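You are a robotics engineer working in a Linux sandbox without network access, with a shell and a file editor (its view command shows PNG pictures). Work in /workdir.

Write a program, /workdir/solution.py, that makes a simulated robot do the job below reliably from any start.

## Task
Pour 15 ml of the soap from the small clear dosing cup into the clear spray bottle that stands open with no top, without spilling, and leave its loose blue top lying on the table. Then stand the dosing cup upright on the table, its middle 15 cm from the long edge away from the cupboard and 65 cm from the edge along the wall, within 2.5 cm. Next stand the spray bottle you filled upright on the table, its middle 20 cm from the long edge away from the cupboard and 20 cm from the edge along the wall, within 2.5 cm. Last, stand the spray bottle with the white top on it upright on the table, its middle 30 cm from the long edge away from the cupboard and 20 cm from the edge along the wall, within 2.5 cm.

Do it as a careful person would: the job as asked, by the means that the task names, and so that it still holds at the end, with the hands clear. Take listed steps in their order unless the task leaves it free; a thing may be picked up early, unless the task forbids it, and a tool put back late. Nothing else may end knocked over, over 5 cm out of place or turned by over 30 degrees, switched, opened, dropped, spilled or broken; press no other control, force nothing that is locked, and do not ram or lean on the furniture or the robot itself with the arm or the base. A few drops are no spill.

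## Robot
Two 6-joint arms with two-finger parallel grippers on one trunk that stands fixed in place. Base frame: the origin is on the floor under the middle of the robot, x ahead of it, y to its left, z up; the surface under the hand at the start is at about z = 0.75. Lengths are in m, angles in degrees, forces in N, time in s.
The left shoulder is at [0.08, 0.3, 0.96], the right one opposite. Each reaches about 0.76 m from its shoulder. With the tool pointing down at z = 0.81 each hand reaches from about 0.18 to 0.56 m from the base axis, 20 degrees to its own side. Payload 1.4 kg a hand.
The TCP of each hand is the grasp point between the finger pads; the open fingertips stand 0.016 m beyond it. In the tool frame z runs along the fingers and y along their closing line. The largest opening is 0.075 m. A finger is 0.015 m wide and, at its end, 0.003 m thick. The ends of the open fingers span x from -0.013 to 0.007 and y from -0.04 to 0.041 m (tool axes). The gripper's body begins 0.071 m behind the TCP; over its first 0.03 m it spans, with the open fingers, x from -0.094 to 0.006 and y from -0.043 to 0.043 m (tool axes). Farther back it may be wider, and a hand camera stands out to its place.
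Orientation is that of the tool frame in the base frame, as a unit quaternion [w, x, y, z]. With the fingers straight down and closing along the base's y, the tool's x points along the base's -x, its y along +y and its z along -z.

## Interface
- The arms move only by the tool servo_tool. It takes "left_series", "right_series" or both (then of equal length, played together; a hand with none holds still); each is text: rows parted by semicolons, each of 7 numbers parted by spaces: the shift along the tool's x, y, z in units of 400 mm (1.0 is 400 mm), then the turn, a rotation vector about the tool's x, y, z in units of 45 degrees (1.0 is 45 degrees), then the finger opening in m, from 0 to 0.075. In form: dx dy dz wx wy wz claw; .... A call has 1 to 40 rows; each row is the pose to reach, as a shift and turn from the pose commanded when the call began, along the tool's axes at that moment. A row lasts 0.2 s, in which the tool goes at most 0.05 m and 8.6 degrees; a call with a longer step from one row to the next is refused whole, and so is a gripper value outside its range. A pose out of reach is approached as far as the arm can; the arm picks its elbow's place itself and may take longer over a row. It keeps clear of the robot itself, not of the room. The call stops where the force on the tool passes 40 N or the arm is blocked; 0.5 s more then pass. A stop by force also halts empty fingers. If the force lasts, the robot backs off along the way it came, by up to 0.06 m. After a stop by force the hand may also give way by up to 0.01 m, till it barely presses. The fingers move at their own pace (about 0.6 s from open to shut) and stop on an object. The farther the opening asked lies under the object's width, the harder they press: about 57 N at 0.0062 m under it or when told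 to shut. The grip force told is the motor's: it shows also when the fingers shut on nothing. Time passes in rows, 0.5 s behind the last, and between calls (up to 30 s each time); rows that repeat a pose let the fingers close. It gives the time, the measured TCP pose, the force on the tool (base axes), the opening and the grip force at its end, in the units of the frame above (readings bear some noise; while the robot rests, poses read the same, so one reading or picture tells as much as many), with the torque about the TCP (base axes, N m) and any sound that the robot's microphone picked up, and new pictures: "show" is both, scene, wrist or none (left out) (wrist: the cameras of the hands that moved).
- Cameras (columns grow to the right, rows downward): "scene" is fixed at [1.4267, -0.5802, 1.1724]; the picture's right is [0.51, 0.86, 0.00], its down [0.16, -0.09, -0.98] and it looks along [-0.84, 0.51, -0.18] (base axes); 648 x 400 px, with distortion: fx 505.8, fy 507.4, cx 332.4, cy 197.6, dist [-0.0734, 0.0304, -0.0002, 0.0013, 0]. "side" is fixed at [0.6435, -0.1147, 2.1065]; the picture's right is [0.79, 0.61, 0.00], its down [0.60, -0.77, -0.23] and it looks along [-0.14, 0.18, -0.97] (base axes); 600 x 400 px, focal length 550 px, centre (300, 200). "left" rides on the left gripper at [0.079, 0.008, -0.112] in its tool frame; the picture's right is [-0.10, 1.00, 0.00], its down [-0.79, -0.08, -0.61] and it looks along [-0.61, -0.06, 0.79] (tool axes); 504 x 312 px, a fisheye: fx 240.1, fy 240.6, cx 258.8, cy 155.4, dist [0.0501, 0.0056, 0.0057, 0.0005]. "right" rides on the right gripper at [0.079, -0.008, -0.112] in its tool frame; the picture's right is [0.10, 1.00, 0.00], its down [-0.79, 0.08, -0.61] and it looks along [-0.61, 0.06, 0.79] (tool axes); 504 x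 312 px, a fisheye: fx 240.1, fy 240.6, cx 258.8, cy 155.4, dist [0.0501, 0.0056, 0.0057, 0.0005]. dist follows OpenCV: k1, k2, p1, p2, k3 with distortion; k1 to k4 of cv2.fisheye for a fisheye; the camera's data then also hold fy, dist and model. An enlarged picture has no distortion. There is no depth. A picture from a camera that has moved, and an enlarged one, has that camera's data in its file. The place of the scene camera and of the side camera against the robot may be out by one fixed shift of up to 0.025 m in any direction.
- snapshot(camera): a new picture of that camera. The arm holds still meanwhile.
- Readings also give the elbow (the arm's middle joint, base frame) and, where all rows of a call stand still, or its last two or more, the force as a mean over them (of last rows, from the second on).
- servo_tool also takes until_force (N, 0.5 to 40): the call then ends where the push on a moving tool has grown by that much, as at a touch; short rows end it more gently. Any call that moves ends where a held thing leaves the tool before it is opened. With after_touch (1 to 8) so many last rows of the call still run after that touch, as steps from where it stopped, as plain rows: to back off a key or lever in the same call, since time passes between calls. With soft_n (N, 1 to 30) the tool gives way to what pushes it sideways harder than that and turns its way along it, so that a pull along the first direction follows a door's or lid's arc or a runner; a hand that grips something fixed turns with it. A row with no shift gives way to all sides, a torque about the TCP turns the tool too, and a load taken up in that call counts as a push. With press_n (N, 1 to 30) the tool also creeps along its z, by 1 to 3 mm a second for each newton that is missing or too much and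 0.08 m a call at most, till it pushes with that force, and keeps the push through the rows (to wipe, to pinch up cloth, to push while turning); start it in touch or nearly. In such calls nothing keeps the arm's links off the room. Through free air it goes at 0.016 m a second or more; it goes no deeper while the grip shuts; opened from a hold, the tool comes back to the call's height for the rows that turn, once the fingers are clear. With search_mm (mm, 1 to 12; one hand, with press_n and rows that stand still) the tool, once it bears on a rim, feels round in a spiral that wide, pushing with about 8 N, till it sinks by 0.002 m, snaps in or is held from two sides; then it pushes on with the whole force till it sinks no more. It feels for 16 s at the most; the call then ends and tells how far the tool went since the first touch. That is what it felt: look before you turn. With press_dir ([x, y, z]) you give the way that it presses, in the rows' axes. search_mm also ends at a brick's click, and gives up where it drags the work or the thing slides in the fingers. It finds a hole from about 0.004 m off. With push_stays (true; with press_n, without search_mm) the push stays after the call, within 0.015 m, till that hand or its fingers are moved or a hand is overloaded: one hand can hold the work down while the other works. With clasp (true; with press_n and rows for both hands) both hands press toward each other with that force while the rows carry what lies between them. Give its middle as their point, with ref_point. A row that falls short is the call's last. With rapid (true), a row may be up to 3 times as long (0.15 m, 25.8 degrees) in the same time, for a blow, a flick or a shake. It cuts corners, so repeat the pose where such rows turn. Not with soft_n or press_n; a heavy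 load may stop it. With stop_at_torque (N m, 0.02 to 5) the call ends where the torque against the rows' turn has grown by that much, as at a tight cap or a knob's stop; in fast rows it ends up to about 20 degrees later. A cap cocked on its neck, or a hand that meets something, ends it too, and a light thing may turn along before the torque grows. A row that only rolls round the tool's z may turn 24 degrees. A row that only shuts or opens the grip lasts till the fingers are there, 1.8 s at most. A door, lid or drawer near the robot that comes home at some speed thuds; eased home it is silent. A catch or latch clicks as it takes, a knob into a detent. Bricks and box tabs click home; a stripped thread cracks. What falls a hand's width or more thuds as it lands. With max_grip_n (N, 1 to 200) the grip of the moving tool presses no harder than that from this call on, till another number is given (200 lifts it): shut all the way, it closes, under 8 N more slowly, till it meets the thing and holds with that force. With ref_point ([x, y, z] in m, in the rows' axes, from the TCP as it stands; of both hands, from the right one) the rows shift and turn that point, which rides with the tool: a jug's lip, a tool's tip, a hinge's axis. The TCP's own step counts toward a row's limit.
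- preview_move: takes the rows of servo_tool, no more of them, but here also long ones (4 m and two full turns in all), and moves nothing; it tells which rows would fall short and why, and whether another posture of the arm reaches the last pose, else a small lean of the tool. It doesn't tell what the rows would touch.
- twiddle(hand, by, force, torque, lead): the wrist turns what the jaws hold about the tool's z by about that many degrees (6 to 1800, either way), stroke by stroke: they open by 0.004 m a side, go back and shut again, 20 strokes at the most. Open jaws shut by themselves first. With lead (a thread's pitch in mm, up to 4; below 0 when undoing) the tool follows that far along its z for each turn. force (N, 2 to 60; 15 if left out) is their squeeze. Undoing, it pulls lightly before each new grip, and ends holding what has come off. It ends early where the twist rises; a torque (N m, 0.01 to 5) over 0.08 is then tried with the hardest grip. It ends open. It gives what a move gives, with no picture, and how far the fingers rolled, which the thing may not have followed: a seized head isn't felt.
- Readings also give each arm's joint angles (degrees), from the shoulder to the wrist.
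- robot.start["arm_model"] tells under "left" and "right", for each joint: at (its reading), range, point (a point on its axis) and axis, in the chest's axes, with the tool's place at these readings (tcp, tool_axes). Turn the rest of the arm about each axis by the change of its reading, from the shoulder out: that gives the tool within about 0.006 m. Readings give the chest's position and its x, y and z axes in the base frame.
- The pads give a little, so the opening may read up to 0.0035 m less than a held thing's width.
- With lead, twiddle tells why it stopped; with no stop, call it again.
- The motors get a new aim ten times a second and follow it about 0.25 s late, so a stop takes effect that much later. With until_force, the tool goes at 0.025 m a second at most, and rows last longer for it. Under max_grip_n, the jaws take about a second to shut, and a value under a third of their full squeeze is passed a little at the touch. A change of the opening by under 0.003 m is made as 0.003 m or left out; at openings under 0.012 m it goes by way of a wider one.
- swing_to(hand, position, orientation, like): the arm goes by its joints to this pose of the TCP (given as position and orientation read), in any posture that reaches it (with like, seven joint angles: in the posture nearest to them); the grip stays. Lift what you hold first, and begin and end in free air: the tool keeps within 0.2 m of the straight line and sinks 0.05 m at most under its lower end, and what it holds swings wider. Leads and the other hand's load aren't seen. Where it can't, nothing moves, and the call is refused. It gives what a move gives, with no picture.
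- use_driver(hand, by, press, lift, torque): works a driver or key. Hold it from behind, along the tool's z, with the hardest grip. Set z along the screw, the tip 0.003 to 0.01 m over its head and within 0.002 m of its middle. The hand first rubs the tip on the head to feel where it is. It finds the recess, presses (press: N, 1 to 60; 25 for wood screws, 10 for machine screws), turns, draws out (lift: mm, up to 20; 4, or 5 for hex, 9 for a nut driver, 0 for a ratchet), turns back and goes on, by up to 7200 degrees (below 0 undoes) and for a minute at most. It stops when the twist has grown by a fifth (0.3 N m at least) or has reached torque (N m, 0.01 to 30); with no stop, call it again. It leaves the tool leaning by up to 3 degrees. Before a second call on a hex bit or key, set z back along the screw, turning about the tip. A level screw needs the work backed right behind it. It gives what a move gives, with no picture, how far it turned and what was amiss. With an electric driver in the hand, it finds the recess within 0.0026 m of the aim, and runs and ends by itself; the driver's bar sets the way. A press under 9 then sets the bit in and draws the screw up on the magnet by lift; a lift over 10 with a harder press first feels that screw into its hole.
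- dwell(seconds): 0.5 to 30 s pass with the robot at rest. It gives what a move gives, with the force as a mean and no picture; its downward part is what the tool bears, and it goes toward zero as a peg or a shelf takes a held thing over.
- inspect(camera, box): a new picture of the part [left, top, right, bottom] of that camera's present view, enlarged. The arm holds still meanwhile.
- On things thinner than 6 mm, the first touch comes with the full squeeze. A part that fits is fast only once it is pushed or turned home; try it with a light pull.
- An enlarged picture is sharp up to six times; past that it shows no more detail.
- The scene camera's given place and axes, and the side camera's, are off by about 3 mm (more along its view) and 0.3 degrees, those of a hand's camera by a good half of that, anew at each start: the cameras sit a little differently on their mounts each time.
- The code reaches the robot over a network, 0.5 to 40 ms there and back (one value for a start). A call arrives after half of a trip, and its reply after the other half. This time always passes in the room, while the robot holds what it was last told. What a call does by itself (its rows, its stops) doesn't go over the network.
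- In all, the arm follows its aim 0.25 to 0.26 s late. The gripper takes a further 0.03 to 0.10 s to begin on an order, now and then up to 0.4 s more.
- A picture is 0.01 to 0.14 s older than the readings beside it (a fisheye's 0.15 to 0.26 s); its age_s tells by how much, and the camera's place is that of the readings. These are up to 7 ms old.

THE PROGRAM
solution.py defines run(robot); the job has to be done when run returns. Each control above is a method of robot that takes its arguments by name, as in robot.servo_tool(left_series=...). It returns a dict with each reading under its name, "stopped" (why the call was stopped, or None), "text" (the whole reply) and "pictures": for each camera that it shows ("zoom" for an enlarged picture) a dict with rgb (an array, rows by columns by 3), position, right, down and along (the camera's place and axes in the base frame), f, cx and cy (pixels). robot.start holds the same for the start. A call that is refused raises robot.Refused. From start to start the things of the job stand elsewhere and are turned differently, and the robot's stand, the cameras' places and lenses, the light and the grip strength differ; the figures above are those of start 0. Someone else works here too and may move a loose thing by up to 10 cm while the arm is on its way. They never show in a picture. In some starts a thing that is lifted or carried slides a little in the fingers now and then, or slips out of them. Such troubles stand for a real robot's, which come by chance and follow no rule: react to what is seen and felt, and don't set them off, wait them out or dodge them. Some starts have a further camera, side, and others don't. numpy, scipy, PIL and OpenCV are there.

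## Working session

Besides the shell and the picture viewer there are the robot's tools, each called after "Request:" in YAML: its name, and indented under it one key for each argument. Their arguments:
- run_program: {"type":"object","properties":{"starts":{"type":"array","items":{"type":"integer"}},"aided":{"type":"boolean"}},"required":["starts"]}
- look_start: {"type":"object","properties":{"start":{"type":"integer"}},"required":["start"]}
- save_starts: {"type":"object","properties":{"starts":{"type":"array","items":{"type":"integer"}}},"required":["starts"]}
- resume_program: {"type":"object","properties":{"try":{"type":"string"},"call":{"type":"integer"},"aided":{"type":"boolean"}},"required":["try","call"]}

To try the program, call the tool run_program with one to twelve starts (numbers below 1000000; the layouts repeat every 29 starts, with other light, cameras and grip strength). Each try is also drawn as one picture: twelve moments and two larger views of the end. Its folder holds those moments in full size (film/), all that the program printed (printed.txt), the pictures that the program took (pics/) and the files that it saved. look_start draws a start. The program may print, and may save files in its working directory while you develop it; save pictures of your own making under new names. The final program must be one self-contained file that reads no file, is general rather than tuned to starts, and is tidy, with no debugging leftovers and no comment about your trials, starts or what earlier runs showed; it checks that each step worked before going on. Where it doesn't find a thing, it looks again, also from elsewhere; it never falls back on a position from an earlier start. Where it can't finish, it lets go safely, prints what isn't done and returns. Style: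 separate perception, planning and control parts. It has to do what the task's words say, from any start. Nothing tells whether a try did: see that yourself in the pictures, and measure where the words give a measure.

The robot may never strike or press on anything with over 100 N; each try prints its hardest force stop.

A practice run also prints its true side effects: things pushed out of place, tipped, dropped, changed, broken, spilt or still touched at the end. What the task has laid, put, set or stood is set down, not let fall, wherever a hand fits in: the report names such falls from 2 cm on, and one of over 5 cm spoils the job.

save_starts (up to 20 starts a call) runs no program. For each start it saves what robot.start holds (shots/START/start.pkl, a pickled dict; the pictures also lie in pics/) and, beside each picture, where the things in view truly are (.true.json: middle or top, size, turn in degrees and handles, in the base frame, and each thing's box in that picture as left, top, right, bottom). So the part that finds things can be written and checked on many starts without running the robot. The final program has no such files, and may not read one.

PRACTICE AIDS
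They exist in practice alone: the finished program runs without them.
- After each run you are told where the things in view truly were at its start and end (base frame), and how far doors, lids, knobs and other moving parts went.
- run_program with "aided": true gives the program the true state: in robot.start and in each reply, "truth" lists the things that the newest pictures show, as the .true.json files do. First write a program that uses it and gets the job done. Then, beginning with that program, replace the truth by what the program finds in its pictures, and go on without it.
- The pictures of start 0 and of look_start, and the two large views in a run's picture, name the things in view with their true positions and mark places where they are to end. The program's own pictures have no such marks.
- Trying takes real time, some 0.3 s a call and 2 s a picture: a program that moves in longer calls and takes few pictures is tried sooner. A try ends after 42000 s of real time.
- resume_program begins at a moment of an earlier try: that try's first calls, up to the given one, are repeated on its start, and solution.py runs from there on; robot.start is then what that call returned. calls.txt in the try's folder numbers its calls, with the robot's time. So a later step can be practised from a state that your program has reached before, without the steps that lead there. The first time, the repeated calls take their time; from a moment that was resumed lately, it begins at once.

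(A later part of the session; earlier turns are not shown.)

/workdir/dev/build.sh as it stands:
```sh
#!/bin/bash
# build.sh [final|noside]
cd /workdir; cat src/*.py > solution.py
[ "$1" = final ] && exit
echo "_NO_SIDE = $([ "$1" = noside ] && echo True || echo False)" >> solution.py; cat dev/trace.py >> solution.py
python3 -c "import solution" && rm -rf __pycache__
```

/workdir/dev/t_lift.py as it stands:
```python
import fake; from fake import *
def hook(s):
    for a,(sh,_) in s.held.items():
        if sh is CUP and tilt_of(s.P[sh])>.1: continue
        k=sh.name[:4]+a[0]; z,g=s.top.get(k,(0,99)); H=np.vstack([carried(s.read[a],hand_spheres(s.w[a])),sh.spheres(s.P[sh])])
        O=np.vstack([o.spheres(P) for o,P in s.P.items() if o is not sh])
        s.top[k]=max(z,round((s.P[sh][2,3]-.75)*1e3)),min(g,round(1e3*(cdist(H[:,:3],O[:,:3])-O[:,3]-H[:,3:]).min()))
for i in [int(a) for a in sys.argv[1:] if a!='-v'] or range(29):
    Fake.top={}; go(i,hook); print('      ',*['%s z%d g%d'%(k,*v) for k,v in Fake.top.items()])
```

View /workdir/runs/035_start406/film.png

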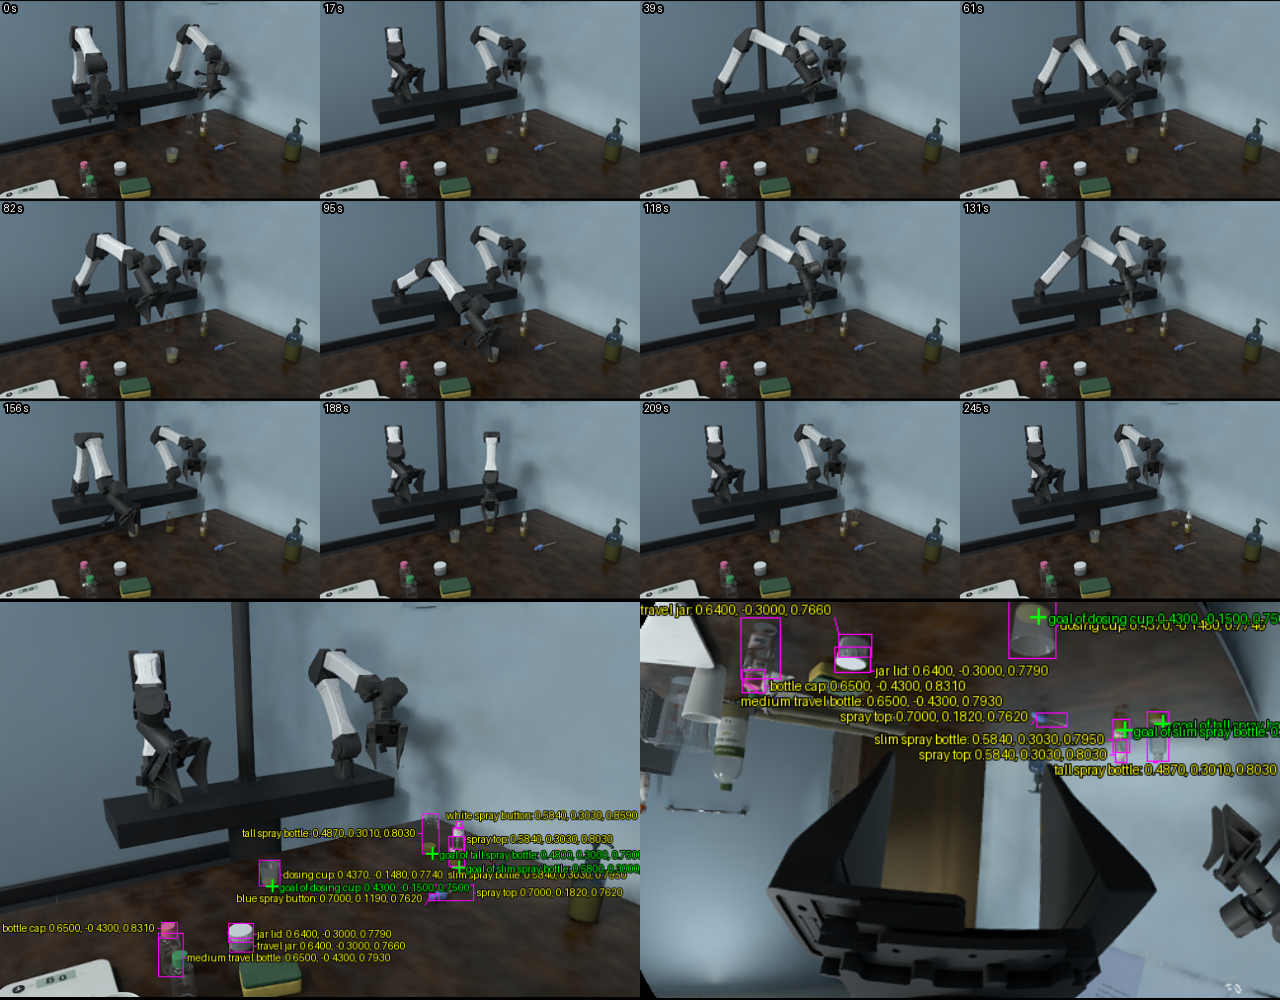

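```bash
cd /workdir; grep -nE "SLIPPED" -B3 -A14 runs/035_start406/trace.txt | cut -c1-170 | sed 's/  */ /g' | tail -50; cd dev; timeout 500 python3 t_lift.py 2>&1 | tail -8 | cut -c1-220
```

```text
262- 157.9 move right 6 to [ 423. -133. 785.] miss [ 0.5 -1.5 -0.3] q [ 16. 28. 131. -20. 69. -23.] F [-2. -1. 2.] w 43.7
263- 157.9 #168 HELD cup 0.74 vis 0.60 [7.3 3.8 1.9] [ 2.3 -2.2 0. ] tilt 1.1
264- 157.9 learn True [-0.2 -0.2 -0.1] shift [-17. 5. 3.] twist [-0.4 -1. -0.8] vs truth [-9.7 18.8 2.3] tilt 2.5/4 hold [-3.9 -0.9 26.8] 46.4
265: 157.9 SLIPPED
266- 157.9 #169 scene cup 0.84 vis 0.62 [-7.6 -5.9 -3.6] [-1.5 -0.1 -0.1] tilt 2.0
267- 157.9 #170 left cup 0.70 vis 0.59 [ 2.5 -19.6 -8.8] [-0.6 0.3 -0. ] tilt 1.8
268- 157.9 learn True [ 0.6 -0.7 0.2] shift [-18. 6. 3.] twist [-0. -1. -1.3] vs truth [-14.6 11.9 0.1] tilt 1.5/4 hold [ 4.4 -1. 28.9] 45.2
269- 159.2 move right 1 to [ 424. -132. 786.] miss [ 0.8 -0.4 0.2] q [ 17. 28. 130. -17. 69. -22.] F [-2. -1. -1.] w 43.7
270- 159.2 #171 HELD cup 0.72 vis 0.61 [-0.3 -0.9 -0.2] [ 0.1 -0. -0. ] tilt 2.4
271- 159.2 #172 scene cup 0.85 vis 0.61 [-4.2 1.6 -2.2] [-0.5 -0.7 0. ] tilt 1.3
272- 159.2 height 7.1 [0.756, 0.807] 3
273- 160.7 move right 3 to [ 424. -133. 781.] miss [-0.9 -0.5 -1.4] q [ 17. 29. 130. -18. 69. -22.] F [-1. -1. 2.] w 43.7
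274- 160.7 #173 scene cup 0.82 vis 0.60 [-3.3 1.4 -1.7] [-0.6 -0.7 0. ] tilt 1.3
275- 160.7 height 0.7 [0.75, 0.8] 3
276- 162.0 move right 3 to [ 424. -133. 775.] miss [3.2 1.1 4.5] q [ 17. 30. 130. -20. 69. -22.] F [-2. -0. 3.] w 43.7
277- 162.0 #174 scene cup 0.79 vis 0.61 [-4.9 1.9 -1.8] [-1.9 0.8 -0. ] tilt 1.9
278- 162.0 height 1.1 [0.749, 0.801] 3
279- 164.1 PARK
--
373- 226.5 move left 5 to [536. 183. 821.] miss [-3.1 1.2 -5.5] q [16. 39. 97. 7. 91. -2.] F [ 1. 0. -2.] w 31.3
374- 226.5 #226 HELD slim 0.77 vis 0.66 [-3.5 1.1 -9.4] [-1.8 -5.8 -0. ] tilt 5.2
375- 226.5 learn True [0. 0. 0.] shift [-21. 23. 2.] twist [ 1.1 -2.3 -2. ] vs truth [-13.8 15.1 0.9] tilt 3.8/3 hold [ 2.5 1.5 54.8] 54.7
376: 226.5 SLIPPED
377- 226.5 #227 scene slim 0.85 vis 0.67 [ 1.5 -2.4 -0.8] [-0.2 0.8 -0. ] tilt 3.1
378- 226.5 #228 right slim 0.77 vis 0.45 [ 3.5 4.2 -3.1] [0.1 0.3 0. ] tilt 3.5
379- 226.5 learn True [-0. -0.3 -0. ] shift [-21. 23. 2.] twist [ 1.2 -2.3 -2.1] vs truth [-14.4 15. -1. ] tilt 3.4/3 hold [ 3.1 1.5 56.7] 54.2
380- 226.5 PUT
381- 226.5 #229 HELD slim 0.75 vis 0.66 [ 0.1 0. -0.1] [-0.1 -0. -0. ] tilt 5.3
382- 226.5 plan stand the spray bottle with the white top 0.29
383- 226.5 plan carry the spray bottle with the white top 0.42
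384- 231.1 move left 13 to [573. 315. 832.] miss [-3.6 0.1 -1.8] q [ -3. 46. 79. 26. 73. -32.] F [-4. -1. -1.] w 31.3
385- 231.1 SET_DOWN
386- 231.1 #230 HELD slim 0.69 vis 0.82 [ 3.3 -2.3 -13.4] [ 0. -0.2 0. ] tilt 1.7
387- 231.1 learn True [-0.2 0.1 0.1] shift [-21. 23. 3.] twist [ 1.2 -2.3 -2.1] vs truth [-14.8 12.2 0.3] tilt 0.1/9 hold [-0.5 1.6 69.7] 54.5
388: 231.1 SLIPPED
389- 231.1 #231 scene slim 0.72 vis 0.73 [ 4.7 -1.9 1.2] [ 0.3 0.2 -0. ] tilt 0.3
390- 231.1 #232 right slim 0.84 vis 0.58 [ 6.4 13.6 -3.4] [-4.7 -6.3 0. ] tilt 7.8
391- 231.1 learn True [1.2 1.8 0. ] shift [-20. 25. 3.] twist [ 1.1 -2.3 -2.4] vs truth [-12.8 13.4 -0.1] tilt 6.2/9 hold [ 1.3 1.6 70.1] 60.8
392- 233.0 move left 2 to [572. 316. 827.] miss [-2.8 0.4 -1.9] q [ -2. 50. 70. 36. 77. -32.] F [-7. 0. -1.] w 31.3
393- 233.7 move left 1 to [572. 316. 827.] miss [-1.4 1.2 -2. ] q [ -2. 50. 70. 37. 76. -32.] F [-6. -0. -1.] w 31.3
394- 233.7 #233 HELD slim 0.68 vis 0.81 [-0.3 -0.3 -0.1] [ 0.1 -0.2 -0. ] tilt 4.5
395- 233.7 #234 scene slim 0.73 vis 0.71 [ 3.6 -2.2 2. ] [-1.2 0.6 0. ] tilt 1.6
396- 233.7 height 5.1 [0.754, 0.846] 3
397- 235.4 move left 3 to [571. 317. 820.] miss [ 0.7 -1.1 0.2] q [ -2. 51. 70. 36. 76. -32.] F [-9. -1. 3.] w 31.3
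398- 235.4 #235 scene slim 0.72 vis 0.68 [ 3. -0.7 2.1] [-1.3 0.6 0. ] tilt 1.5
399- 235.4 height 0.9 [0.75, 0.842] 3
400- 236.8 move left 3 to [571. 316. 815.] miss [0.3 0.1 5. ] q [ -2. 51. 70. 35. 76. -32.] F [0. 0. 4.] w 31.3
401- 236.8 #236 scene slim 0.75 vis 0.67 [1.8 0.3 1.4] [-1.3 0.6 -0. ] tilt 1.5
402- 236.8 height 0.9 [0.75, 0.842] 2
25 The cup has given 12.4 ml, and the bottle shows 13.6 ml. Done.  t 134 pics 202 cpu 3 ml 13.6 spill 0.0 [1. 0. 0.] gap 6 open t89 (0.8, 'carry the spray bottle with the white top') dosi z0 open z0 spra z0
       dosil z138 g23 openl z25 g63 spral z25 g14
26 The cup has given 12.4 ml, and the bottle shows 13.6 ml. Done.  t 159 pics 228 cpu 5 ml 13.6 spill 0.0 [1. 0. 0.] gap 6 spra t153 (0.88, 'carry the spray bottle with the white top') open z0 dosi z0 open z0 spra z0
       openl z25 g45 dosir z138 g25 spral z25 g16
27 The cup has given 12.4 ml, and the bottle shows 13.6 ml. Done.  t 152 pics 235 cpu 7 ml 13.6 spill 0.0 [1. 0. 1.] gap 6 open t122 (0.8, 'carry the spray bottle with the white top') open z0 dosi z0 open z0 spra z0
       openl z26 g57 dosir z138 g25 spral z25 g14
28 The cup has given 12.4 ml, and the bottle shows 13.6 ml. Done.  t 123 pics 196 cpu 2 ml 13.6 spill 0.0 [0. 0. 0.] gap 5 open t90 (0.79, 'carry the spray bottle with the white top') dosi z0 open z0 spra z0
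       dosir z138 g25 openr z25 g27 spral z25 g16
```

```bash
cd /workdir; dev/build.sh final; python3 -c "import solution"; rm -rf __pycache__; awk 'length>120' solution.py | wc -l; wc -l solution.py; md5sum solution.py; python3 -m pyflakes solution.py 2>&1 | head
```

```text
0
1559 solution.py
ad9297b7ae954d542ff86f969576efd5  solution.py
python3.13: No module named pyflakes
```

Request:
run_program:
  starts: [414,415,416,417,418,419,420,421,422,423,424,425]

```text
start 414: the program ran to its end; ended at 196 s after 276 calls; force stops 0; side effects: none; picture: runs/036_start414/film.png
truly, at the start (base frame, m): dosing cup middle [0.637, 0.004, 0.774], turned 71.0 degrees; tall spray bottle middle [0.426, 0.039, 0.803], turned 163.0 degrees; table top top [0.8, -0.125, 0.75], turned 0.0 degrees; slim spray bottle middle [0.6, 0.17, 0.795], turned 0.0 degrees; white spray button middle [0.6, 0.17, 0.859], slid to -0.0 (shut 0.0, open 0.005); spray hood middle [0.6, 0.17, 0.856], turned 0.0 degrees; spray top middle [0.6, 0.17, 0.803], turned 0.0 degrees; jar lid middle [0.69, -0.3, 0.779], turned 0.0 degrees; travel jar middle [0.69, -0.3, 0.766], turned 0.0 degrees; bottle cap middle [0.7, -0.43, 0.831], turned -85.0 degrees; medium travel bottle middle [0.7, -0.43, 0.793], turned -85.0 degrees; spray top middle [0.75, 0.182, 0.762], turned 0.0 degrees; blue spray button middle [0.75, 0.119, 0.762], slid to -0.0 (shut 0.0, open 0.005); bottle cap middle [0.79, -0.435, 0.831], turned -95.0 degrees; medium travel bottle middle [0.79, -0.435, 0.793], turned -95.0 degrees; sponge middle [0.82, -0.3, 0.766]
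truly, at the end (base frame, m): dosing cup middle [0.49, -0.146, 0.774], turned 57.0 degrees; tall spray bottle middle [0.535, 0.303, 0.803], turned -166.0 degrees; table top top [0.8, -0.125, 0.75], turned 0.0 degrees; slim spray bottle middle [0.638, 0.301, 0.795], turned -10.0 degrees; white spray button middle [0.638, 0.301, 0.859], slid to -0.0 (shut 0.0, open 0.005); spray hood middle [0.638, 0.301, 0.856], turned -10.0 degrees; spray top middle [0.638, 0.301, 0.803], turned -10.0 degrees; jar lid middle [0.69, -0.3, 0.779], turned 0.0 degrees; travel jar middle [0.69, -0.3, 0.766], turned 0.0 degrees; bottle cap middle [0.7, -0.43, 0.831], turned -85.0 degrees; medium travel bottle middle [0.7, -0.43, 0.793], turned -85.0 degrees
truly, parts that move: white spray button slides from 0 (shut) to 5 (open) mm: -0 at the start, -0 to -0 on the way, -0 at the end; blue spray button slides from 0 (shut) to 5 (open) mm: -0 at the start, -0 to -0 on the way, -0 at the end; pump swivel turns from 0 (shut) to 360 (open) degrees: 0 at the start, 0 to 0 on the way, 0 at the end; soap pump slides from 0 (shut) to 11 (open) mm: -0 at the start, -0 to -0 on the way, -0 at the end
The cup has given 16.9 ml, and the bottle shows 15.1 ml.
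Done.

start 415: the program ran to its end; ended at 248 s after 324 calls; force stops 0; side effects: none; picture: runs/036_start415/film.png
truly, at the start (base frame, m): dosing cup middle [0.686, -0.122, 0.774], turned 6.0 degrees; tall spray bottle middle [0.579, -0.065, 0.803], turned -20.0 degrees; table top top [0.75, -0.175, 0.75], turned 0.0 degrees; slim spray bottle middle [0.55, 0.12, 0.795], turned 0.0 degrees; white spray button middle [0.55, 0.12, 0.859], slid to -0.0 (shut 0.0, open 0.005); spray hood middle [0.55, 0.12, 0.856], turned 0.0 degrees; spray top middle [0.55, 0.12, 0.803], turned 0.0 degrees; jar lid middle [0.64, -0.35, 0.779], turned 0.0 degrees; travel jar middle [0.64, -0.35, 0.766], turned 0.0 degrees; bottle cap middle [0.65, -0.48, 0.831], turned -85.0 degrees; medium travel bottle middle [0.65, -0.48, 0.793], turned -85.0 degrees; spray top middle [0.7, 0.132, 0.762], turned 0.0 degrees; bottle cap middle [0.74, -0.485, 0.831], turned -95.0 degrees; sponge middle [0.77, -0.35, 0.766]; blue spray button middle [0.7, 0.069, 0.762], slid to -0.0 (shut 0.0, open 0.005); medium travel bottle middle [0.74, -0.485, 0.793], turned -95.0 degrees
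truly, at the end (base frame, m): dosing cup middle [0.437, -0.201, 0.774], turned 39.0 degrees; tall spray bottle middle [0.487, 0.249, 0.803], turned 35.0 degrees; table top top [0.75, -0.175, 0.75], turned 0.0 degrees; slim spray bottle middle [0.583, 0.251, 0.795], turned 40.0 degrees; white spray button middle [0.583, 0.251, 0.859], slid to -0.0 (shut 0.0, open 0.005); spray hood middle [0.583, 0.251, 0.856], turned 40.0 degrees; spray top middle [0.583, 0.251, 0.803], turned 40.0 degrees; jar lid middle [0.64, -0.35, 0.779], turned 0.0 degrees; travel jar middle [0.64, -0.35, 0.766], turned 0.0 degrees; bottle cap middle [0.65, -0.48, 0.831], turned -85.0 degrees; medium travel bottle middle [0.65, -0.48, 0.793], turned -85.0 degrees
truly, parts that move: white spray button slides from 0 (shut) to 5 (open) mm: -0 at the start, -0 to -0 on the way, -0 at the end; blue spray button slides from 0 (shut) to 5 (open) mm: -0 at the start, -0 to -0 on the way, -0 at the end; pump swivel turns from 0 (shut) to 360 (open) degrees: 0 at the start, 0 to 0 on the way, 0 at the end; soap pump slides from 0 (shut) to 11 (open) mm: -0 at the start, -0 to -0 on the way, -0 at the end
The cup has given 15.7 ml, and the bottle shows 15.0 ml.
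Done.

start 416: the program ran to its end; ended at 242 s after 319 calls; force stops 0; side effects: none; picture: runs/036_start416/film.png
truly, at the start (base frame, m): dosing cup middle [0.594, -0.061, 0.774], turned 76.0 degrees; tall spray bottle middle [0.551, 0.007, 0.803], turned 0.0 degrees; table top top [0.75, -0.175, 0.75], turned 0.0 degrees; slim spray bottle middle [0.55, 0.12, 0.795], turned 0.0 degrees; white spray button middle [0.55, 0.12, 0.859], slid to -0.0 (shut 0.0, open 0.005); spray hood middle [0.55, 0.12, 0.856], turned 0.0 degrees; spray top middle [0.55, 0.12, 0.803], turned 0.0 degrees; jar lid middle [0.64, -0.35, 0.779], turned 0.0 degrees; travel jar middle [0.64, -0.35, 0.766], turned 0.0 degrees; bottle cap middle [0.65, -0.48, 0.831], turned -85.0 degrees; medium travel bottle middle [0.65, -0.48, 0.793], turned -85.0 degrees; spray top middle [0.7, 0.132, 0.762], turned 0.0 degrees; bottle cap middle [0.74, -0.485, 0.831], turned -95.0 degrees; sponge middle [0.77, -0.35, 0.766]; medium travel bottle middle [0.74, -0.485, 0.793], turned -95.0 degrees; blue spray button middle [0.7, 0.069, 0.762], slid to -0.0 (shut 0.0, open 0.005)
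truly, at the end (base frame, m): dosing cup middle [0.435, -0.198, 0.774], turned 56.0 degrees; tall spray bottle middle [0.487, 0.254, 0.803], turned 1.0 degrees; table top top [0.75, -0.175, 0.75], turned 0.0 degrees; slim spray bottle middle [0.582, 0.253, 0.795], turned -9.0 degrees; white spray button middle [0.582, 0.253, 0.859], slid to -0.0 (shut 0.0, open 0.005); spray hood middle [0.582, 0.253, 0.856], turned -9.0 degrees; spray top middle [0.582, 0.253, 0.803], turned -9.0 degrees; jar lid middle [0.64, -0.35, 0.779], turned 0.0 degrees; travel jar middle [0.64, -0.35, 0.766], turned 0.0 degrees; bottle cap middle [0.65, -0.48, 0.831], turned -85.0 degrees; medium travel bottle middle [0.65, -0.48, 0.793], turned -85.0 degrees
truly, parts that move: white spray button slides from 0 (shut) to 5 (open) mm: -0 at the start, -0 to -0 on the way, -0 at the end; blue spray button slides from 0 (shut) to 5 (open) mm: -0 at the start, -0 to -0 on the way, -0 at the end; pump swivel turns from 0 (shut) to 360 (open) degrees: 0 at the start, 0 to 0 on the way, 0 at the end; soap pump slides from 0 (shut) to 11 (open) mm: -0 at the start, -0 to -0 on the way, -0 at the end
The cup has given 14.4 ml, and the bottle shows 14.7 ml.
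Done.

start 417: the program ran to its end; ended at 196 s after 286 calls; force stops 0; side effects: none; picture: runs/036_start417/film.png
truly, at the start (base frame, m): dosing cup middle [0.605, -0.063, 0.774], turned -10.0 degrees; tall spray bottle middle [0.449, 0.071, 0.803], turned -1.0 degrees; table top top [0.75, -0.125, 0.75], turned 0.0 degrees; slim spray bottle middle [0.55, 0.17, 0.795], turned 0.0 degrees; white spray button middle [0.55, 0.17, 0.859], slid to -0.0 (shut 0.0, open 0.005); spray hood middle [0.55, 0.17, 0.856], turned 0.0 degrees; spray top middle [0.55, 0.17, 0.803], turned 0.0 degrees; jar lid middle [0.64, -0.3, 0.779], turned 0.0 degrees; travel jar middle [0.64, -0.3, 0.766], turned 0.0 degrees; bottle cap middle [0.65, -0.43, 0.831], turned -85.0 degrees; medium travel bottle middle [0.65, -0.43, 0.793], turned -85.0 degrees; spray top middle [0.7, 0.182, 0.762], turned 0.0 degrees; bottle cap middle [0.74, -0.435, 0.831], turned -95.0 degrees; blue spray button middle [0.7, 0.119, 0.762], slid to -0.0 (shut 0.0, open 0.005); medium travel bottle middle [0.74, -0.435, 0.793], turned -95.0 degrees; sponge middle [0.77, -0.3, 0.766]
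truly, at the end (base frame, m): dosing cup middle [0.435, -0.156, 0.774], turned -38.0 degrees; tall spray bottle middle [0.485, 0.301, 0.803], turned 23.0 degrees; table top top [0.75, -0.125, 0.75], turned 0.0 degrees; slim spray bottle middle [0.585, 0.301, 0.795], turned -8.0 degrees; white spray button middle [0.585, 0.301, 0.859], slid to -0.0 (shut 0.0, open 0.005); spray hood middle [0.585, 0.301, 0.856], turned -8.0 degrees; spray top middle [0.585, 0.301, 0.803], turned -8.0 degrees; jar lid middle [0.64, -0.3, 0.779], turned 0.0 degrees; travel jar middle [0.64, -0.3, 0.766], turned 0.0 degrees; bottle cap middle [0.65, -0.43, 0.831], turned -85.0 degrees; medium travel bottle middle [0.65, -0.43, 0.793], turned -85.0 degrees; spray top middle [0.7, 0.182, 0.762], turned 0.0 degrees
truly, parts that move: white spray button slides from 0 (shut) to 5 (open) mm: -0 at the start, -0 to -0 on the way, -0 at the end; blue spray button slides from 0 (shut) to 5 (open) mm: -0 at the start, -0 to -0 on the way, -0 at the end; pump swivel turns from 0 (shut) to 360 (open) degrees: 0 at the start, 0 to 0 on the way, 0 at the end; soap pump slides from 0 (shut) to 11 (open) mm: -0 at the start, -0 to -0 on the way, -0 at the end
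The cup has given 16.5 ml, and the bottle shows 15.4 ml.
Done.

start 418: the program ran to its end; ended at 212 s after 271 calls; force stops 0; side effects: none; picture: runs/036_start418/film.png
truly, at the start (base frame, m): dosing cup middle [0.619, -0.033, 0.774], turned 177.0 degrees; tall spray bottle middle [0.483, -0.034, 0.803], turned -42.0 degrees; table top top [0.75, -0.175, 0.75], turned 0.0 degrees; slim spray bottle middle [0.55, 0.12, 0.795], turned 0.0 degrees; white spray button middle [0.55, 0.12, 0.859], slid to -0.0 (shut 0.0, open 0.005); spray hood middle [0.55, 0.12, 0.856], turned 0.0 degrees; spray top middle [0.55, 0.12, 0.803], turned 0.0 degrees; jar lid middle [0.64, -0.35, 0.779], turned 0.0 degrees; travel jar middle [0.64, -0.35, 0.766], turned 0.0 degrees; bottle cap middle [0.65, -0.48, 0.831], turned -85.0 degrees; medium travel bottle middle [0.65, -0.48, 0.793], turned -85.0 degrees; spray top middle [0.7, 0.132, 0.762], turned 0.0 degrees; bottle cap middle [0.74, -0.485, 0.831], turned -95.0 degrees; sponge middle [0.77, -0.35, 0.766]; medium travel bottle middle [0.74, -0.485, 0.793], turned -95.0 degrees; blue spray button middle [0.7, 0.069, 0.762], slid to -0.0 (shut 0.0, open 0.005)
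truly, at the end (base frame, m): dosing cup middle [0.439, -0.196, 0.774], turned 109.0 degrees; tall spray bottle middle [0.491, 0.253, 0.803], turned -27.0 degrees; table top top [0.75, -0.175, 0.75], turned 0.0 degrees; slim spray bottle middle [0.586, 0.25, 0.795], turned 1.0 degrees; white spray button middle [0.586, 0.25, 0.859], slid to -0.0 (shut 0.0, open 0.005); spray hood middle [0.586, 0.25, 0.856], turned 1.0 degrees; spray top middle [0.586, 0.25, 0.803], turned 1.0 degrees; jar lid middle [0.64, -0.35, 0.779], turned 0.0 degrees; travel jar middle [0.64, -0.35, 0.766], turned 0.0 degrees; bottle cap middle [0.65, -0.48, 0.831], turned -85.0 degrees; medium travel bottle middle [0.65, -0.48, 0.793], turned -85.0 degrees
truly, parts that move: white spray button slides from 0 (shut) to 5 (open) mm: -0 at the start, -0 to -0 on the way, -0 at the end; blue spray button slides from 0 (shut) to 5 (open) mm: -0 at the start, -0 to -0 on the way, -0 at the end; pump swivel turns from 0 (shut) to 360 (open) degrees: 0 at the start, 0 to 0 on the way, 0 at the end; soap pump slides from 0 (shut) to 11 (open) mm: -0 at the start, -0 to -0 on the way, -0 at the end
The cup has given 15.3 ml, and the bottle shows 15.8 ml.
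Done.

start 419: the program ran to its end; ended at 205 s after 275 calls; force stops 0; side effects: none; picture: runs/036_start419/film.png
truly, at the start (base frame, m): dosing cup middle [0.705, -0.179, 0.774], turned -110.0 degrees; tall spray bottle middle [0.501, -0.102, 0.803], turned 56.0 degrees; table top top [0.8, -0.175, 0.75], turned 0.0 degrees; slim spray bottle middle [0.6, 0.12, 0.795], turned 0.0 degrees; white spray button middle [0.6, 0.12, 0.859], slid to -0.0 (shut 0.0, open 0.005); spray hood middle [0.6, 0.12, 0.856], turned 0.0 degrees; spray top middle [0.6, 0.12, 0.803], turned 0.0 degrees; jar lid middle [0.69, -0.35, 0.779], turned 0.0 degrees; travel jar middle [0.69, -0.35, 0.766], turned 0.0 degrees; bottle cap middle [0.7, -0.48, 0.831], turned -85.0 degrees; medium travel bottle middle [0.7, -0.48, 0.793], turned -85.0 degrees; spray top middle [0.75, 0.132, 0.762], turned 0.0 degrees; blue spray button middle [0.75, 0.069, 0.762], slid to -0.0 (shut 0.0, open 0.005); bottle cap middle [0.79, -0.485, 0.831], turned -95.0 degrees; sponge middle [0.82, -0.35, 0.766]; medium travel bottle middle [0.79, -0.485, 0.793], turned -95.0 degrees
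truly, at the end (base frame, m): dosing cup middle [0.489, -0.194, 0.774], turned -94.0 degrees; tall spray bottle middle [0.537, 0.251, 0.803], turned 88.0 degrees; table top top [0.8, -0.175, 0.75], turned 0.0 degrees; slim spray bottle middle [0.633, 0.251, 0.795], turned 40.0 degrees; white spray button middle [0.633, 0.251, 0.859], slid to -0.0 (shut 0.0, open 0.005); spray hood middle [0.633, 0.251, 0.856], turned 40.0 degrees; spray top middle [0.633, 0.251, 0.803], turned 40.0 degrees; jar lid middle [0.69, -0.35, 0.779], turned 0.0 degrees; travel jar middle [0.69, -0.35, 0.766], turned 0.0 degrees; bottle cap middle [0.7, -0.48, 0.831], turned -85.0 degrees; medium travel bottle middle [0.7, -0.48, 0.793], turned -85.0 degrees
truly, parts that move: white spray button slides from 0 (shut) to 5 (open) mm: -0 at the start, -0 to -0 on the way, -0 at the end; blue spray button slides from 0 (shut) to 5 (open) mm: -0 at the start, -0 to -0 on the way, -0 at the end; pump swivel turns from 0 (shut) to 360 (open) degrees: 0 at the start, 0 to 0 on the way, 0 at the end; soap pump slides from 0 (shut) to 11 (open) mm: -0 at the start, -0 to -0 on the way, -0 at the end
The cup has given 16.1 ml, and the bottle shows 15.7 ml.
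Done.

start 420: the program ran to its end; ended at 198 s after 270 calls; force stops 0; side effects: none; picture: runs/036_start420/film.png
truly, at the start (base frame, m): dosing cup middle [0.648, -0.154, 0.774], turned -131.0 degrees; tall spray bottle middle [0.573, -0.052, 0.803], turned -13.0 degrees; table top top [0.75, -0.175, 0.75], turned 0.0 degrees; slim spray bottle middle [0.55, 0.12, 0.795], turned 0.0 degrees; white spray button middle [0.55, 0.12, 0.859], slid to -0.0 (shut 0.0, open 0.005); spray hood middle [0.55, 0.12, 0.856], turned 0.0 degrees; spray top middle [0.55, 0.12, 0.803], turned 0.0 degrees; jar lid middle [0.64, -0.35, 0.779], turned 0.0 degrees; travel jar middle [0.64, -0.35, 0.766], turned 0.0 degrees; bottle cap middle [0.65, -0.48, 0.831], turned -85.0 degrees; medium travel bottle middle [0.65, -0.48, 0.793], turned -85.0 degrees; spray top middle [0.7, 0.132, 0.762], turned 0.0 degrees; bottle cap middle [0.74, -0.485, 0.831], turned -95.0 degrees; sponge middle [0.77, -0.35, 0.766]; medium travel bottle middle [0.74, -0.485, 0.793], turned -95.0 degrees; blue spray button middle [0.7, 0.069, 0.762], slid to -0.0 (shut 0.0, open 0.005)
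truly, at the end (base frame, m): dosing cup middle [0.439, -0.198, 0.774], turned -163.0 degrees; tall spray bottle middle [0.489, 0.251, 0.803], turned 2.0 degrees; table top top [0.75, -0.175, 0.75], turned 0.0 degrees; slim spray bottle middle [0.587, 0.25, 0.795], turned 0.0 degrees; white spray button middle [0.587, 0.25, 0.859], slid to -0.0 (shut 0.0, open 0.005); spray hood middle [0.587, 0.25, 0.856], turned 0.0 degrees; spray top middle [0.587, 0.25, 0.803], turned 0.0 degrees; jar lid middle [0.64, -0.35, 0.779], turned 0.0 degrees; travel jar middle [0.64, -0.35, 0.766], turned 0.0 degrees; bottle cap middle [0.65, -0.48, 0.831], turned -85.0 degrees; medium travel bottle middle [0.65, -0.48, 0.793], turned -85.0 degrees; spray top middle [0.7, 0.132, 0.762], turned 0.0 degrees
truly, parts that move: white spray button slides from 0 (shut) to 5 (open) mm: -0 at the start, -0 to -0 on the way, -0 at the end; blue spray button slides from 0 (shut) to 5 (open) mm: -0 at the start, -0 to -0 on the way, -0 at the end; pump swivel turns from 0 (shut) to 360 (open) degrees: 0 at the start, 0 to 0 on the way, 0 at the end; soap pump slides from 0 (shut) to 11 (open) mm: -0 at the start, -0 to -0 on the way, -0 at the end
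The cup has given 17.8 ml, and the bottle shows 15.9 ml.
Done.

start 421: the program ran to its end; ended at 206 s after 273 calls; force stops 0; side effects: none; picture: runs/036_start421/film.png
truly, at the start (base frame, m): dosing cup middle [0.498, -0.065, 0.774], turned -98.0 degrees; tall spray bottle middle [0.386, -0.097, 0.803], turned -148.0 degrees; table top top [0.75, -0.175, 0.75], turned 0.0 degrees; slim spray bottle middle [0.55, 0.12, 0.795], turned 0.0 degrees; white spray button middle [0.55, 0.12, 0.859], slid to -0.0 (shut 0.0, open 0.005); spray hood middle [0.55, 0.12, 0.856], turned 0.0 degrees; spray top middle [0.55, 0.12, 0.803], turned 0.0 degrees; jar lid middle [0.64, -0.35, 0.779], turned 0.0 degrees; travel jar middle [0.64, -0.35, 0.766], turned 0.0 degrees; bottle cap middle [0.65, -0.48, 0.831], turned -85.0 degrees; medium travel bottle middle [0.65, -0.48, 0.793], turned -85.0 degrees; spray top middle [0.7, 0.132, 0.762], turned 0.0 degrees; bottle cap middle [0.74, -0.485, 0.831], turned -95.0 degrees; sponge middle [0.77, -0.35, 0.766]; blue spray button middle [0.7, 0.069, 0.762], slid to -0.0 (shut 0.0, open 0.005); medium travel bottle middle [0.74, -0.485, 0.793], turned -95.0 degrees
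truly, at the end (base frame, m): dosing cup middle [0.438, -0.199, 0.774], turned -141.0 degrees; tall spray bottle middle [0.491, 0.253, 0.803], turned -93.0 degrees; table top top [0.75, -0.175, 0.75], turned 0.0 degrees; slim spray bottle middle [0.588, 0.251, 0.795], turned 0.0 degrees; white spray button middle [0.588, 0.251, 0.859], slid to -0.0 (shut 0.0, open 0.005); spray hood middle [0.588, 0.251, 0.856], turned 0.0 degrees; spray top middle [0.588, 0.251, 0.803], turned 0.0 degrees; jar lid middle [0.64, -0.35, 0.779], turned 0.0 degrees; travel jar middle [0.64, -0.35, 0.766], turned 0.0 degrees; bottle cap middle [0.65, -0.48, 0.831], turned -85.0 degrees; medium travel bottle middle [0.65, -0.48, 0.793], turned -85.0 degrees
truly, parts that move: white spray button slides from 0 (shut) to 5 (open) mm: -0 at the start, -0 to -0 on the way, -0 at the end; blue spray button slides from 0 (shut) to 5 (open) mm: -0 at the start, -0 to -0 on the way, -0 at the end; pump swivel turns from 0 (shut) to 360 (open) degrees: 0 at the start, 0 to 0 on the way, 0 at the end; soap pump slides from 0 (shut) to 11 (open) mm: -0 at the start, -0 to -0 on the way, -0 at the end
The cup has given 18.4 ml, and the bottle shows 15.8 ml.
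Done.

start 422: the program ran to its end; ended at 190 s after 273 calls; force stops 0; side effects: none; picture: runs/036_start422/film.png
truly, at the start (base frame, m): dosing cup middle [0.661, -0.155, 0.774], turned 55.0 degrees; tall spray bottle middle [0.448, -0.041, 0.803], turned 139.0 degrees; table top top [0.8, -0.175, 0.75], turned 0.0 degrees; slim spray bottle middle [0.6, 0.12, 0.795], turned 0.0 degrees; white spray button middle [0.6, 0.12, 0.859], slid to -0.0 (shut 0.0, open 0.005); spray hood middle [0.6, 0.12, 0.856], turned 0.0 degrees; spray top middle [0.6, 0.12, 0.803], turned 0.0 degrees; jar lid middle [0.69, -0.35, 0.779], turned 0.0 degrees; travel jar middle [0.69, -0.35, 0.766], turned 0.0 degrees; bottle cap middle [0.7, -0.48, 0.831], turned -85.0 degrees; medium travel bottle middle [0.7, -0.48, 0.793], turned -85.0 degrees; spray top middle [0.75, 0.132, 0.762], turned 0.0 degrees; blue spray button middle [0.75, 0.069, 0.762], slid to -0.0 (shut 0.0, open 0.005); bottle cap middle [0.79, -0.485, 0.831], turned -95.0 degrees; sponge middle [0.82, -0.35, 0.766]; medium travel bottle middle [0.79, -0.485, 0.793], turned -95.0 degrees
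truly, at the end (base frame, m): dosing cup middle [0.488, -0.2, 0.774], turned 61.0 degrees; tall spray bottle middle [0.536, 0.251, 0.803], turned 171.0 degrees; table top top [0.8, -0.175, 0.75], turned 0.0 degrees; slim spray bottle middle [0.635, 0.25, 0.795], turned -1.0 degrees; white spray button middle [0.635, 0.25, 0.859], slid to -0.0 (shut 0.0, open 0.005); spray hood middle [0.635, 0.25, 0.856], turned -1.0 degrees; spray top middle [0.635, 0.25, 0.803], turned -1.0 degrees; jar lid middle [0.69, -0.35, 0.779], turned 0.0 degrees; travel jar middle [0.69, -0.35, 0.766], turned 0.0 degrees; bottle cap middle [0.7, -0.48, 0.831], turned -85.0 degrees; medium travel bottle middle [0.7, -0.48, 0.793], turned -85.0 degrees
truly, parts that move: white spray button slides from 0 (shut) to 5 (open) mm: -0 at the start, -0 to -0 on the way, -0 at the end; blue spray button slides from 0 (shut) to 5 (open) mm: -0 at the start, -0 to -0 on the way, -0 at the end; pump swivel turns from 0 (shut) to 360 (open) degrees: 0 at the start, 0 to 0 on the way, 0 at the end; soap pump slides from 0 (shut) to 11 (open) mm: -0 at the start, -0 to -0 on the way, -0 at the end
The cup has given 14.8 ml, and the bottle shows 15.6 ml.
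Done.

start 423: the program ran to its end; ended at 228 s after 314 calls; force stops 0; side effects: none; picture: runs/036_start423/film.png
truly, at the start (base frame, m): dosing cup middle [0.645, -0.124, 0.774], turned 93.0 degrees; tall spray bottle middle [0.593, -0.005, 0.803], turned 4.0 degrees; table top top [0.75, -0.175, 0.75], turned 0.0 degrees; slim spray bottle middle [0.55, 0.12, 0.795], turned 0.0 degrees; white spray button middle [0.55, 0.12, 0.859], slid to -0.0 (shut 0.0, open 0.005); spray hood middle [0.55, 0.12, 0.856], turned 0.0 degrees; spray top middle [0.55, 0.12, 0.803], turned 0.0 degrees; jar lid middle [0.64, -0.35, 0.779], turned 0.0 degrees; travel jar middle [0.64, -0.35, 0.766], turned 0.0 degrees; bottle cap middle [0.65, -0.48, 0.831], turned -85.0 degrees; medium travel bottle middle [0.65, -0.48, 0.793], turned -85.0 degrees; spray top middle [0.7, 0.132, 0.762], turned 0.0 degrees; bottle cap middle [0.74, -0.485, 0.831], turned -95.0 degrees; sponge middle [0.77, -0.35, 0.766]; medium travel bottle middle [0.74, -0.485, 0.793], turned -95.0 degrees; blue spray button middle [0.7, 0.069, 0.762], slid to -0.0 (shut 0.0, open 0.005)
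truly, at the end (base frame, m): dosing cup middle [0.44, -0.199, 0.774], turned 121.0 degrees; tall spray bottle middle [0.486, 0.25, 0.803], turned 52.0 degrees; table top top [0.75, -0.175, 0.75], turned 0.0 degrees; slim spray bottle middle [0.585, 0.249, 0.795], turned 0.0 degrees; white spray button middle [0.585, 0.249, 0.859], slid to -0.0 (shut 0.0, open 0.005); spray hood middle [0.585, 0.249, 0.856], turned 0.0 degrees; spray top middle [0.585, 0.249, 0.803], turned 0.0 degrees; jar lid middle [0.64, -0.35, 0.779], turned 0.0 degrees; travel jar middle [0.64, -0.35, 0.766], turned 0.0 degrees; bottle cap middle [0.65, -0.48, 0.831], turned -85.0 degrees; medium travel bottle middle [0.65, -0.48, 0.793], turned -85.0 degrees; spray top middle [0.7, 0.132, 0.762], turned 0.0 degrees
truly, parts that move: white spray button slides from 0 (shut) to 5 (open) mm: -0 at the start, -0 to -0 on the way, -0 at the end; blue spray button slides from 0 (shut) to 5 (open) mm: -0 at the start, -0 to -0 on the way, -0 at the end; pump swivel turns from 0 (shut) to 360 (open) degrees: 0 at the start, 0 to 0 on the way, 0 at the end; soap pump slides from 0 (shut) to 11 (open) mm: -0 at the start, -0 to -0 on the way, -0 at the end
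The cup has given 15.0 ml, and the bottle shows 15.1 ml.
Done.

start 424: the program ran to its end; ended at 226 s after 314 calls; force stops 0; side effects: none; picture: runs/036_start424/film.png
truly, at the start (base frame, m): dosing cup middle [0.548, -0.244, 0.774], turned 78.0 degrees; tall spray bottle middle [0.491, 0.106, 0.803], turned -173.0 degrees; table top top [0.75, -0.175, 0.75], turned 0.0 degrees; slim spray bottle middle [0.55, 0.12, 0.795], turned 0.0 degrees; white spray button middle [0.55, 0.12, 0.859], slid to -0.0 (shut 0.0, open 0.005); spray hood middle [0.55, 0.12, 0.856], turned 0.0 degrees; spray top middle [0.55, 0.12, 0.803], turned 0.0 degrees; jar lid middle [0.64, -0.35, 0.779], turned 0.0 degrees; travel jar middle [0.64, -0.35, 0.766], turned 0.0 degrees; bottle cap middle [0.65, -0.48, 0.831], turned -85.0 degrees; medium travel bottle middle [0.65, -0.48, 0.793], turned -85.0 degrees; spray top middle [0.7, 0.132, 0.762], turned 0.0 degrees; bottle cap middle [0.74, -0.485, 0.831], turned -95.0 degrees; sponge middle [0.77, -0.35, 0.766]; blue spray button middle [0.7, 0.069, 0.762], slid to -0.0 (shut 0.0, open 0.005); medium travel bottle middle [0.74, -0.485, 0.793], turned -95.0 degrees
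truly, at the end (base frame, m): dosing cup middle [0.43, -0.19, 0.774], turned 113.0 degrees; tall spray bottle middle [0.484, 0.252, 0.803], turned -149.0 degrees; table top top [0.75, -0.175, 0.75], turned 0.0 degrees; slim spray bottle middle [0.579, 0.252, 0.795], turned 39.0 degrees; white spray button middle [0.579, 0.252, 0.859], slid to -0.0 (shut 0.0, open 0.005); spray hood middle [0.579, 0.252, 0.856], turned 39.0 degrees; spray top middle [0.579, 0.252, 0.803], turned 39.0 degrees; jar lid middle [0.64, -0.35, 0.779], turned 0.0 degrees; travel jar middle [0.64, -0.35, 0.766], turned 0.0 degrees; bottle cap middle [0.65, -0.48, 0.831], turned -85.0 degrees; medium travel bottle middle [0.65, -0.48, 0.793], turned -85.0 degrees
truly, parts that move: white spray button slides from 0 (shut) to 5 (open) mm: -0 at the start, -0 to -0 on the way, -0 at the end; blue spray button slides from 0 (shut) to 5 (open) mm: -0 at the start, -0 to -0 on the way, -0 at the end; pump swivel turns from 0 (shut) to 360 (open) degrees: 0 at the start, 0 to 0 on the way, 0 at the end; soap pump slides from 0 (shut) to 11 (open) mm: -0 at the start, -0 to -0 on the way, -0 at the end
The cup has given 19.0 ml, and the bottle shows 12.9 ml.
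Done.

start 425: the program ran to its end; ended at 204 s after 277 calls; force stops 0; side effects: none; picture: runs/036_start425/film.png
truly, at the start (base frame, m): dosing cup middle [0.539, -0.107, 0.774], turned -19.0 degrees; tall spray bottle middle [0.447, -0.042, 0.803], turned -23.0 degrees; table top top [0.8, -0.175, 0.75], turned 0.0 degrees; slim spray bottle middle [0.6, 0.12, 0.795], turned 0.0 degrees; white spray button middle [0.6, 0.12, 0.859], slid to -0.0 (shut 0.0, open 0.005); spray hood middle [0.6, 0.12, 0.856], turned 0.0 degrees; spray top middle [0.6, 0.12, 0.803], turned 0.0 degrees; jar lid middle [0.69, -0.35, 0.779], turned 0.0 degrees; travel jar middle [0.69, -0.35, 0.766], turned 0.0 degrees; bottle cap middle [0.7, -0.48, 0.831], turned -85.0 degrees; medium travel bottle middle [0.7, -0.48, 0.793], turned -85.0 degrees; spray top middle [0.75, 0.132, 0.762], turned 0.0 degrees; bottle cap middle [0.79, -0.485, 0.831], turned -95.0 degrees; blue spray button middle [0.75, 0.069, 0.762], slid to -0.0 (shut 0.0, open 0.005); sponge middle [0.82, -0.35, 0.766]; medium travel bottle middle [0.79, -0.485, 0.793], turned -95.0 degrees
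truly, at the end (base frame, m): dosing cup middle [0.486, -0.199, 0.774], turned -33.0 degrees; tall spray bottle middle [0.537, 0.247, 0.803], turned 16.0 degrees; table top top [0.8, -0.175, 0.75], turned 0.0 degrees; slim spray bottle middle [0.634, 0.249, 0.795], turned -1.0 degrees; white spray button middle [0.634, 0.249, 0.859], slid to -0.0 (shut 0.0, open 0.005); spray hood middle [0.634, 0.249, 0.856], turned -1.0 degrees; spray top middle [0.634, 0.249, 0.803], turned -1.0 degrees; jar lid middle [0.69, -0.35, 0.779], turned 0.0 degrees; travel jar middle [0.69, -0.35, 0.766], turned 0.0 degrees; bottle cap middle [0.7, -0.48, 0.831], turned -85.0 degrees
truly, parts that move: white spray button slides from 0 (shut) to 5 (open) mm: -0 at the start, -0 to -0 on the way, -0 at the end; blue spray button slides from 0 (shut) to 5 (open) mm: -0 at the start, -0 to -0 on the way, -0 at the end; pump swivel turns from 0 (shut) to 360 (open) degrees: 0 at the start, 0 to 0 on the way, 0 at the end; soap pump slides from 0 (shut) to 11 (open) mm: -0 at the start, -0 to -0 on the way, -0 at the end
The cup has given 14.9 ml, and the bottle shows 15.8 ml.
Done.
```

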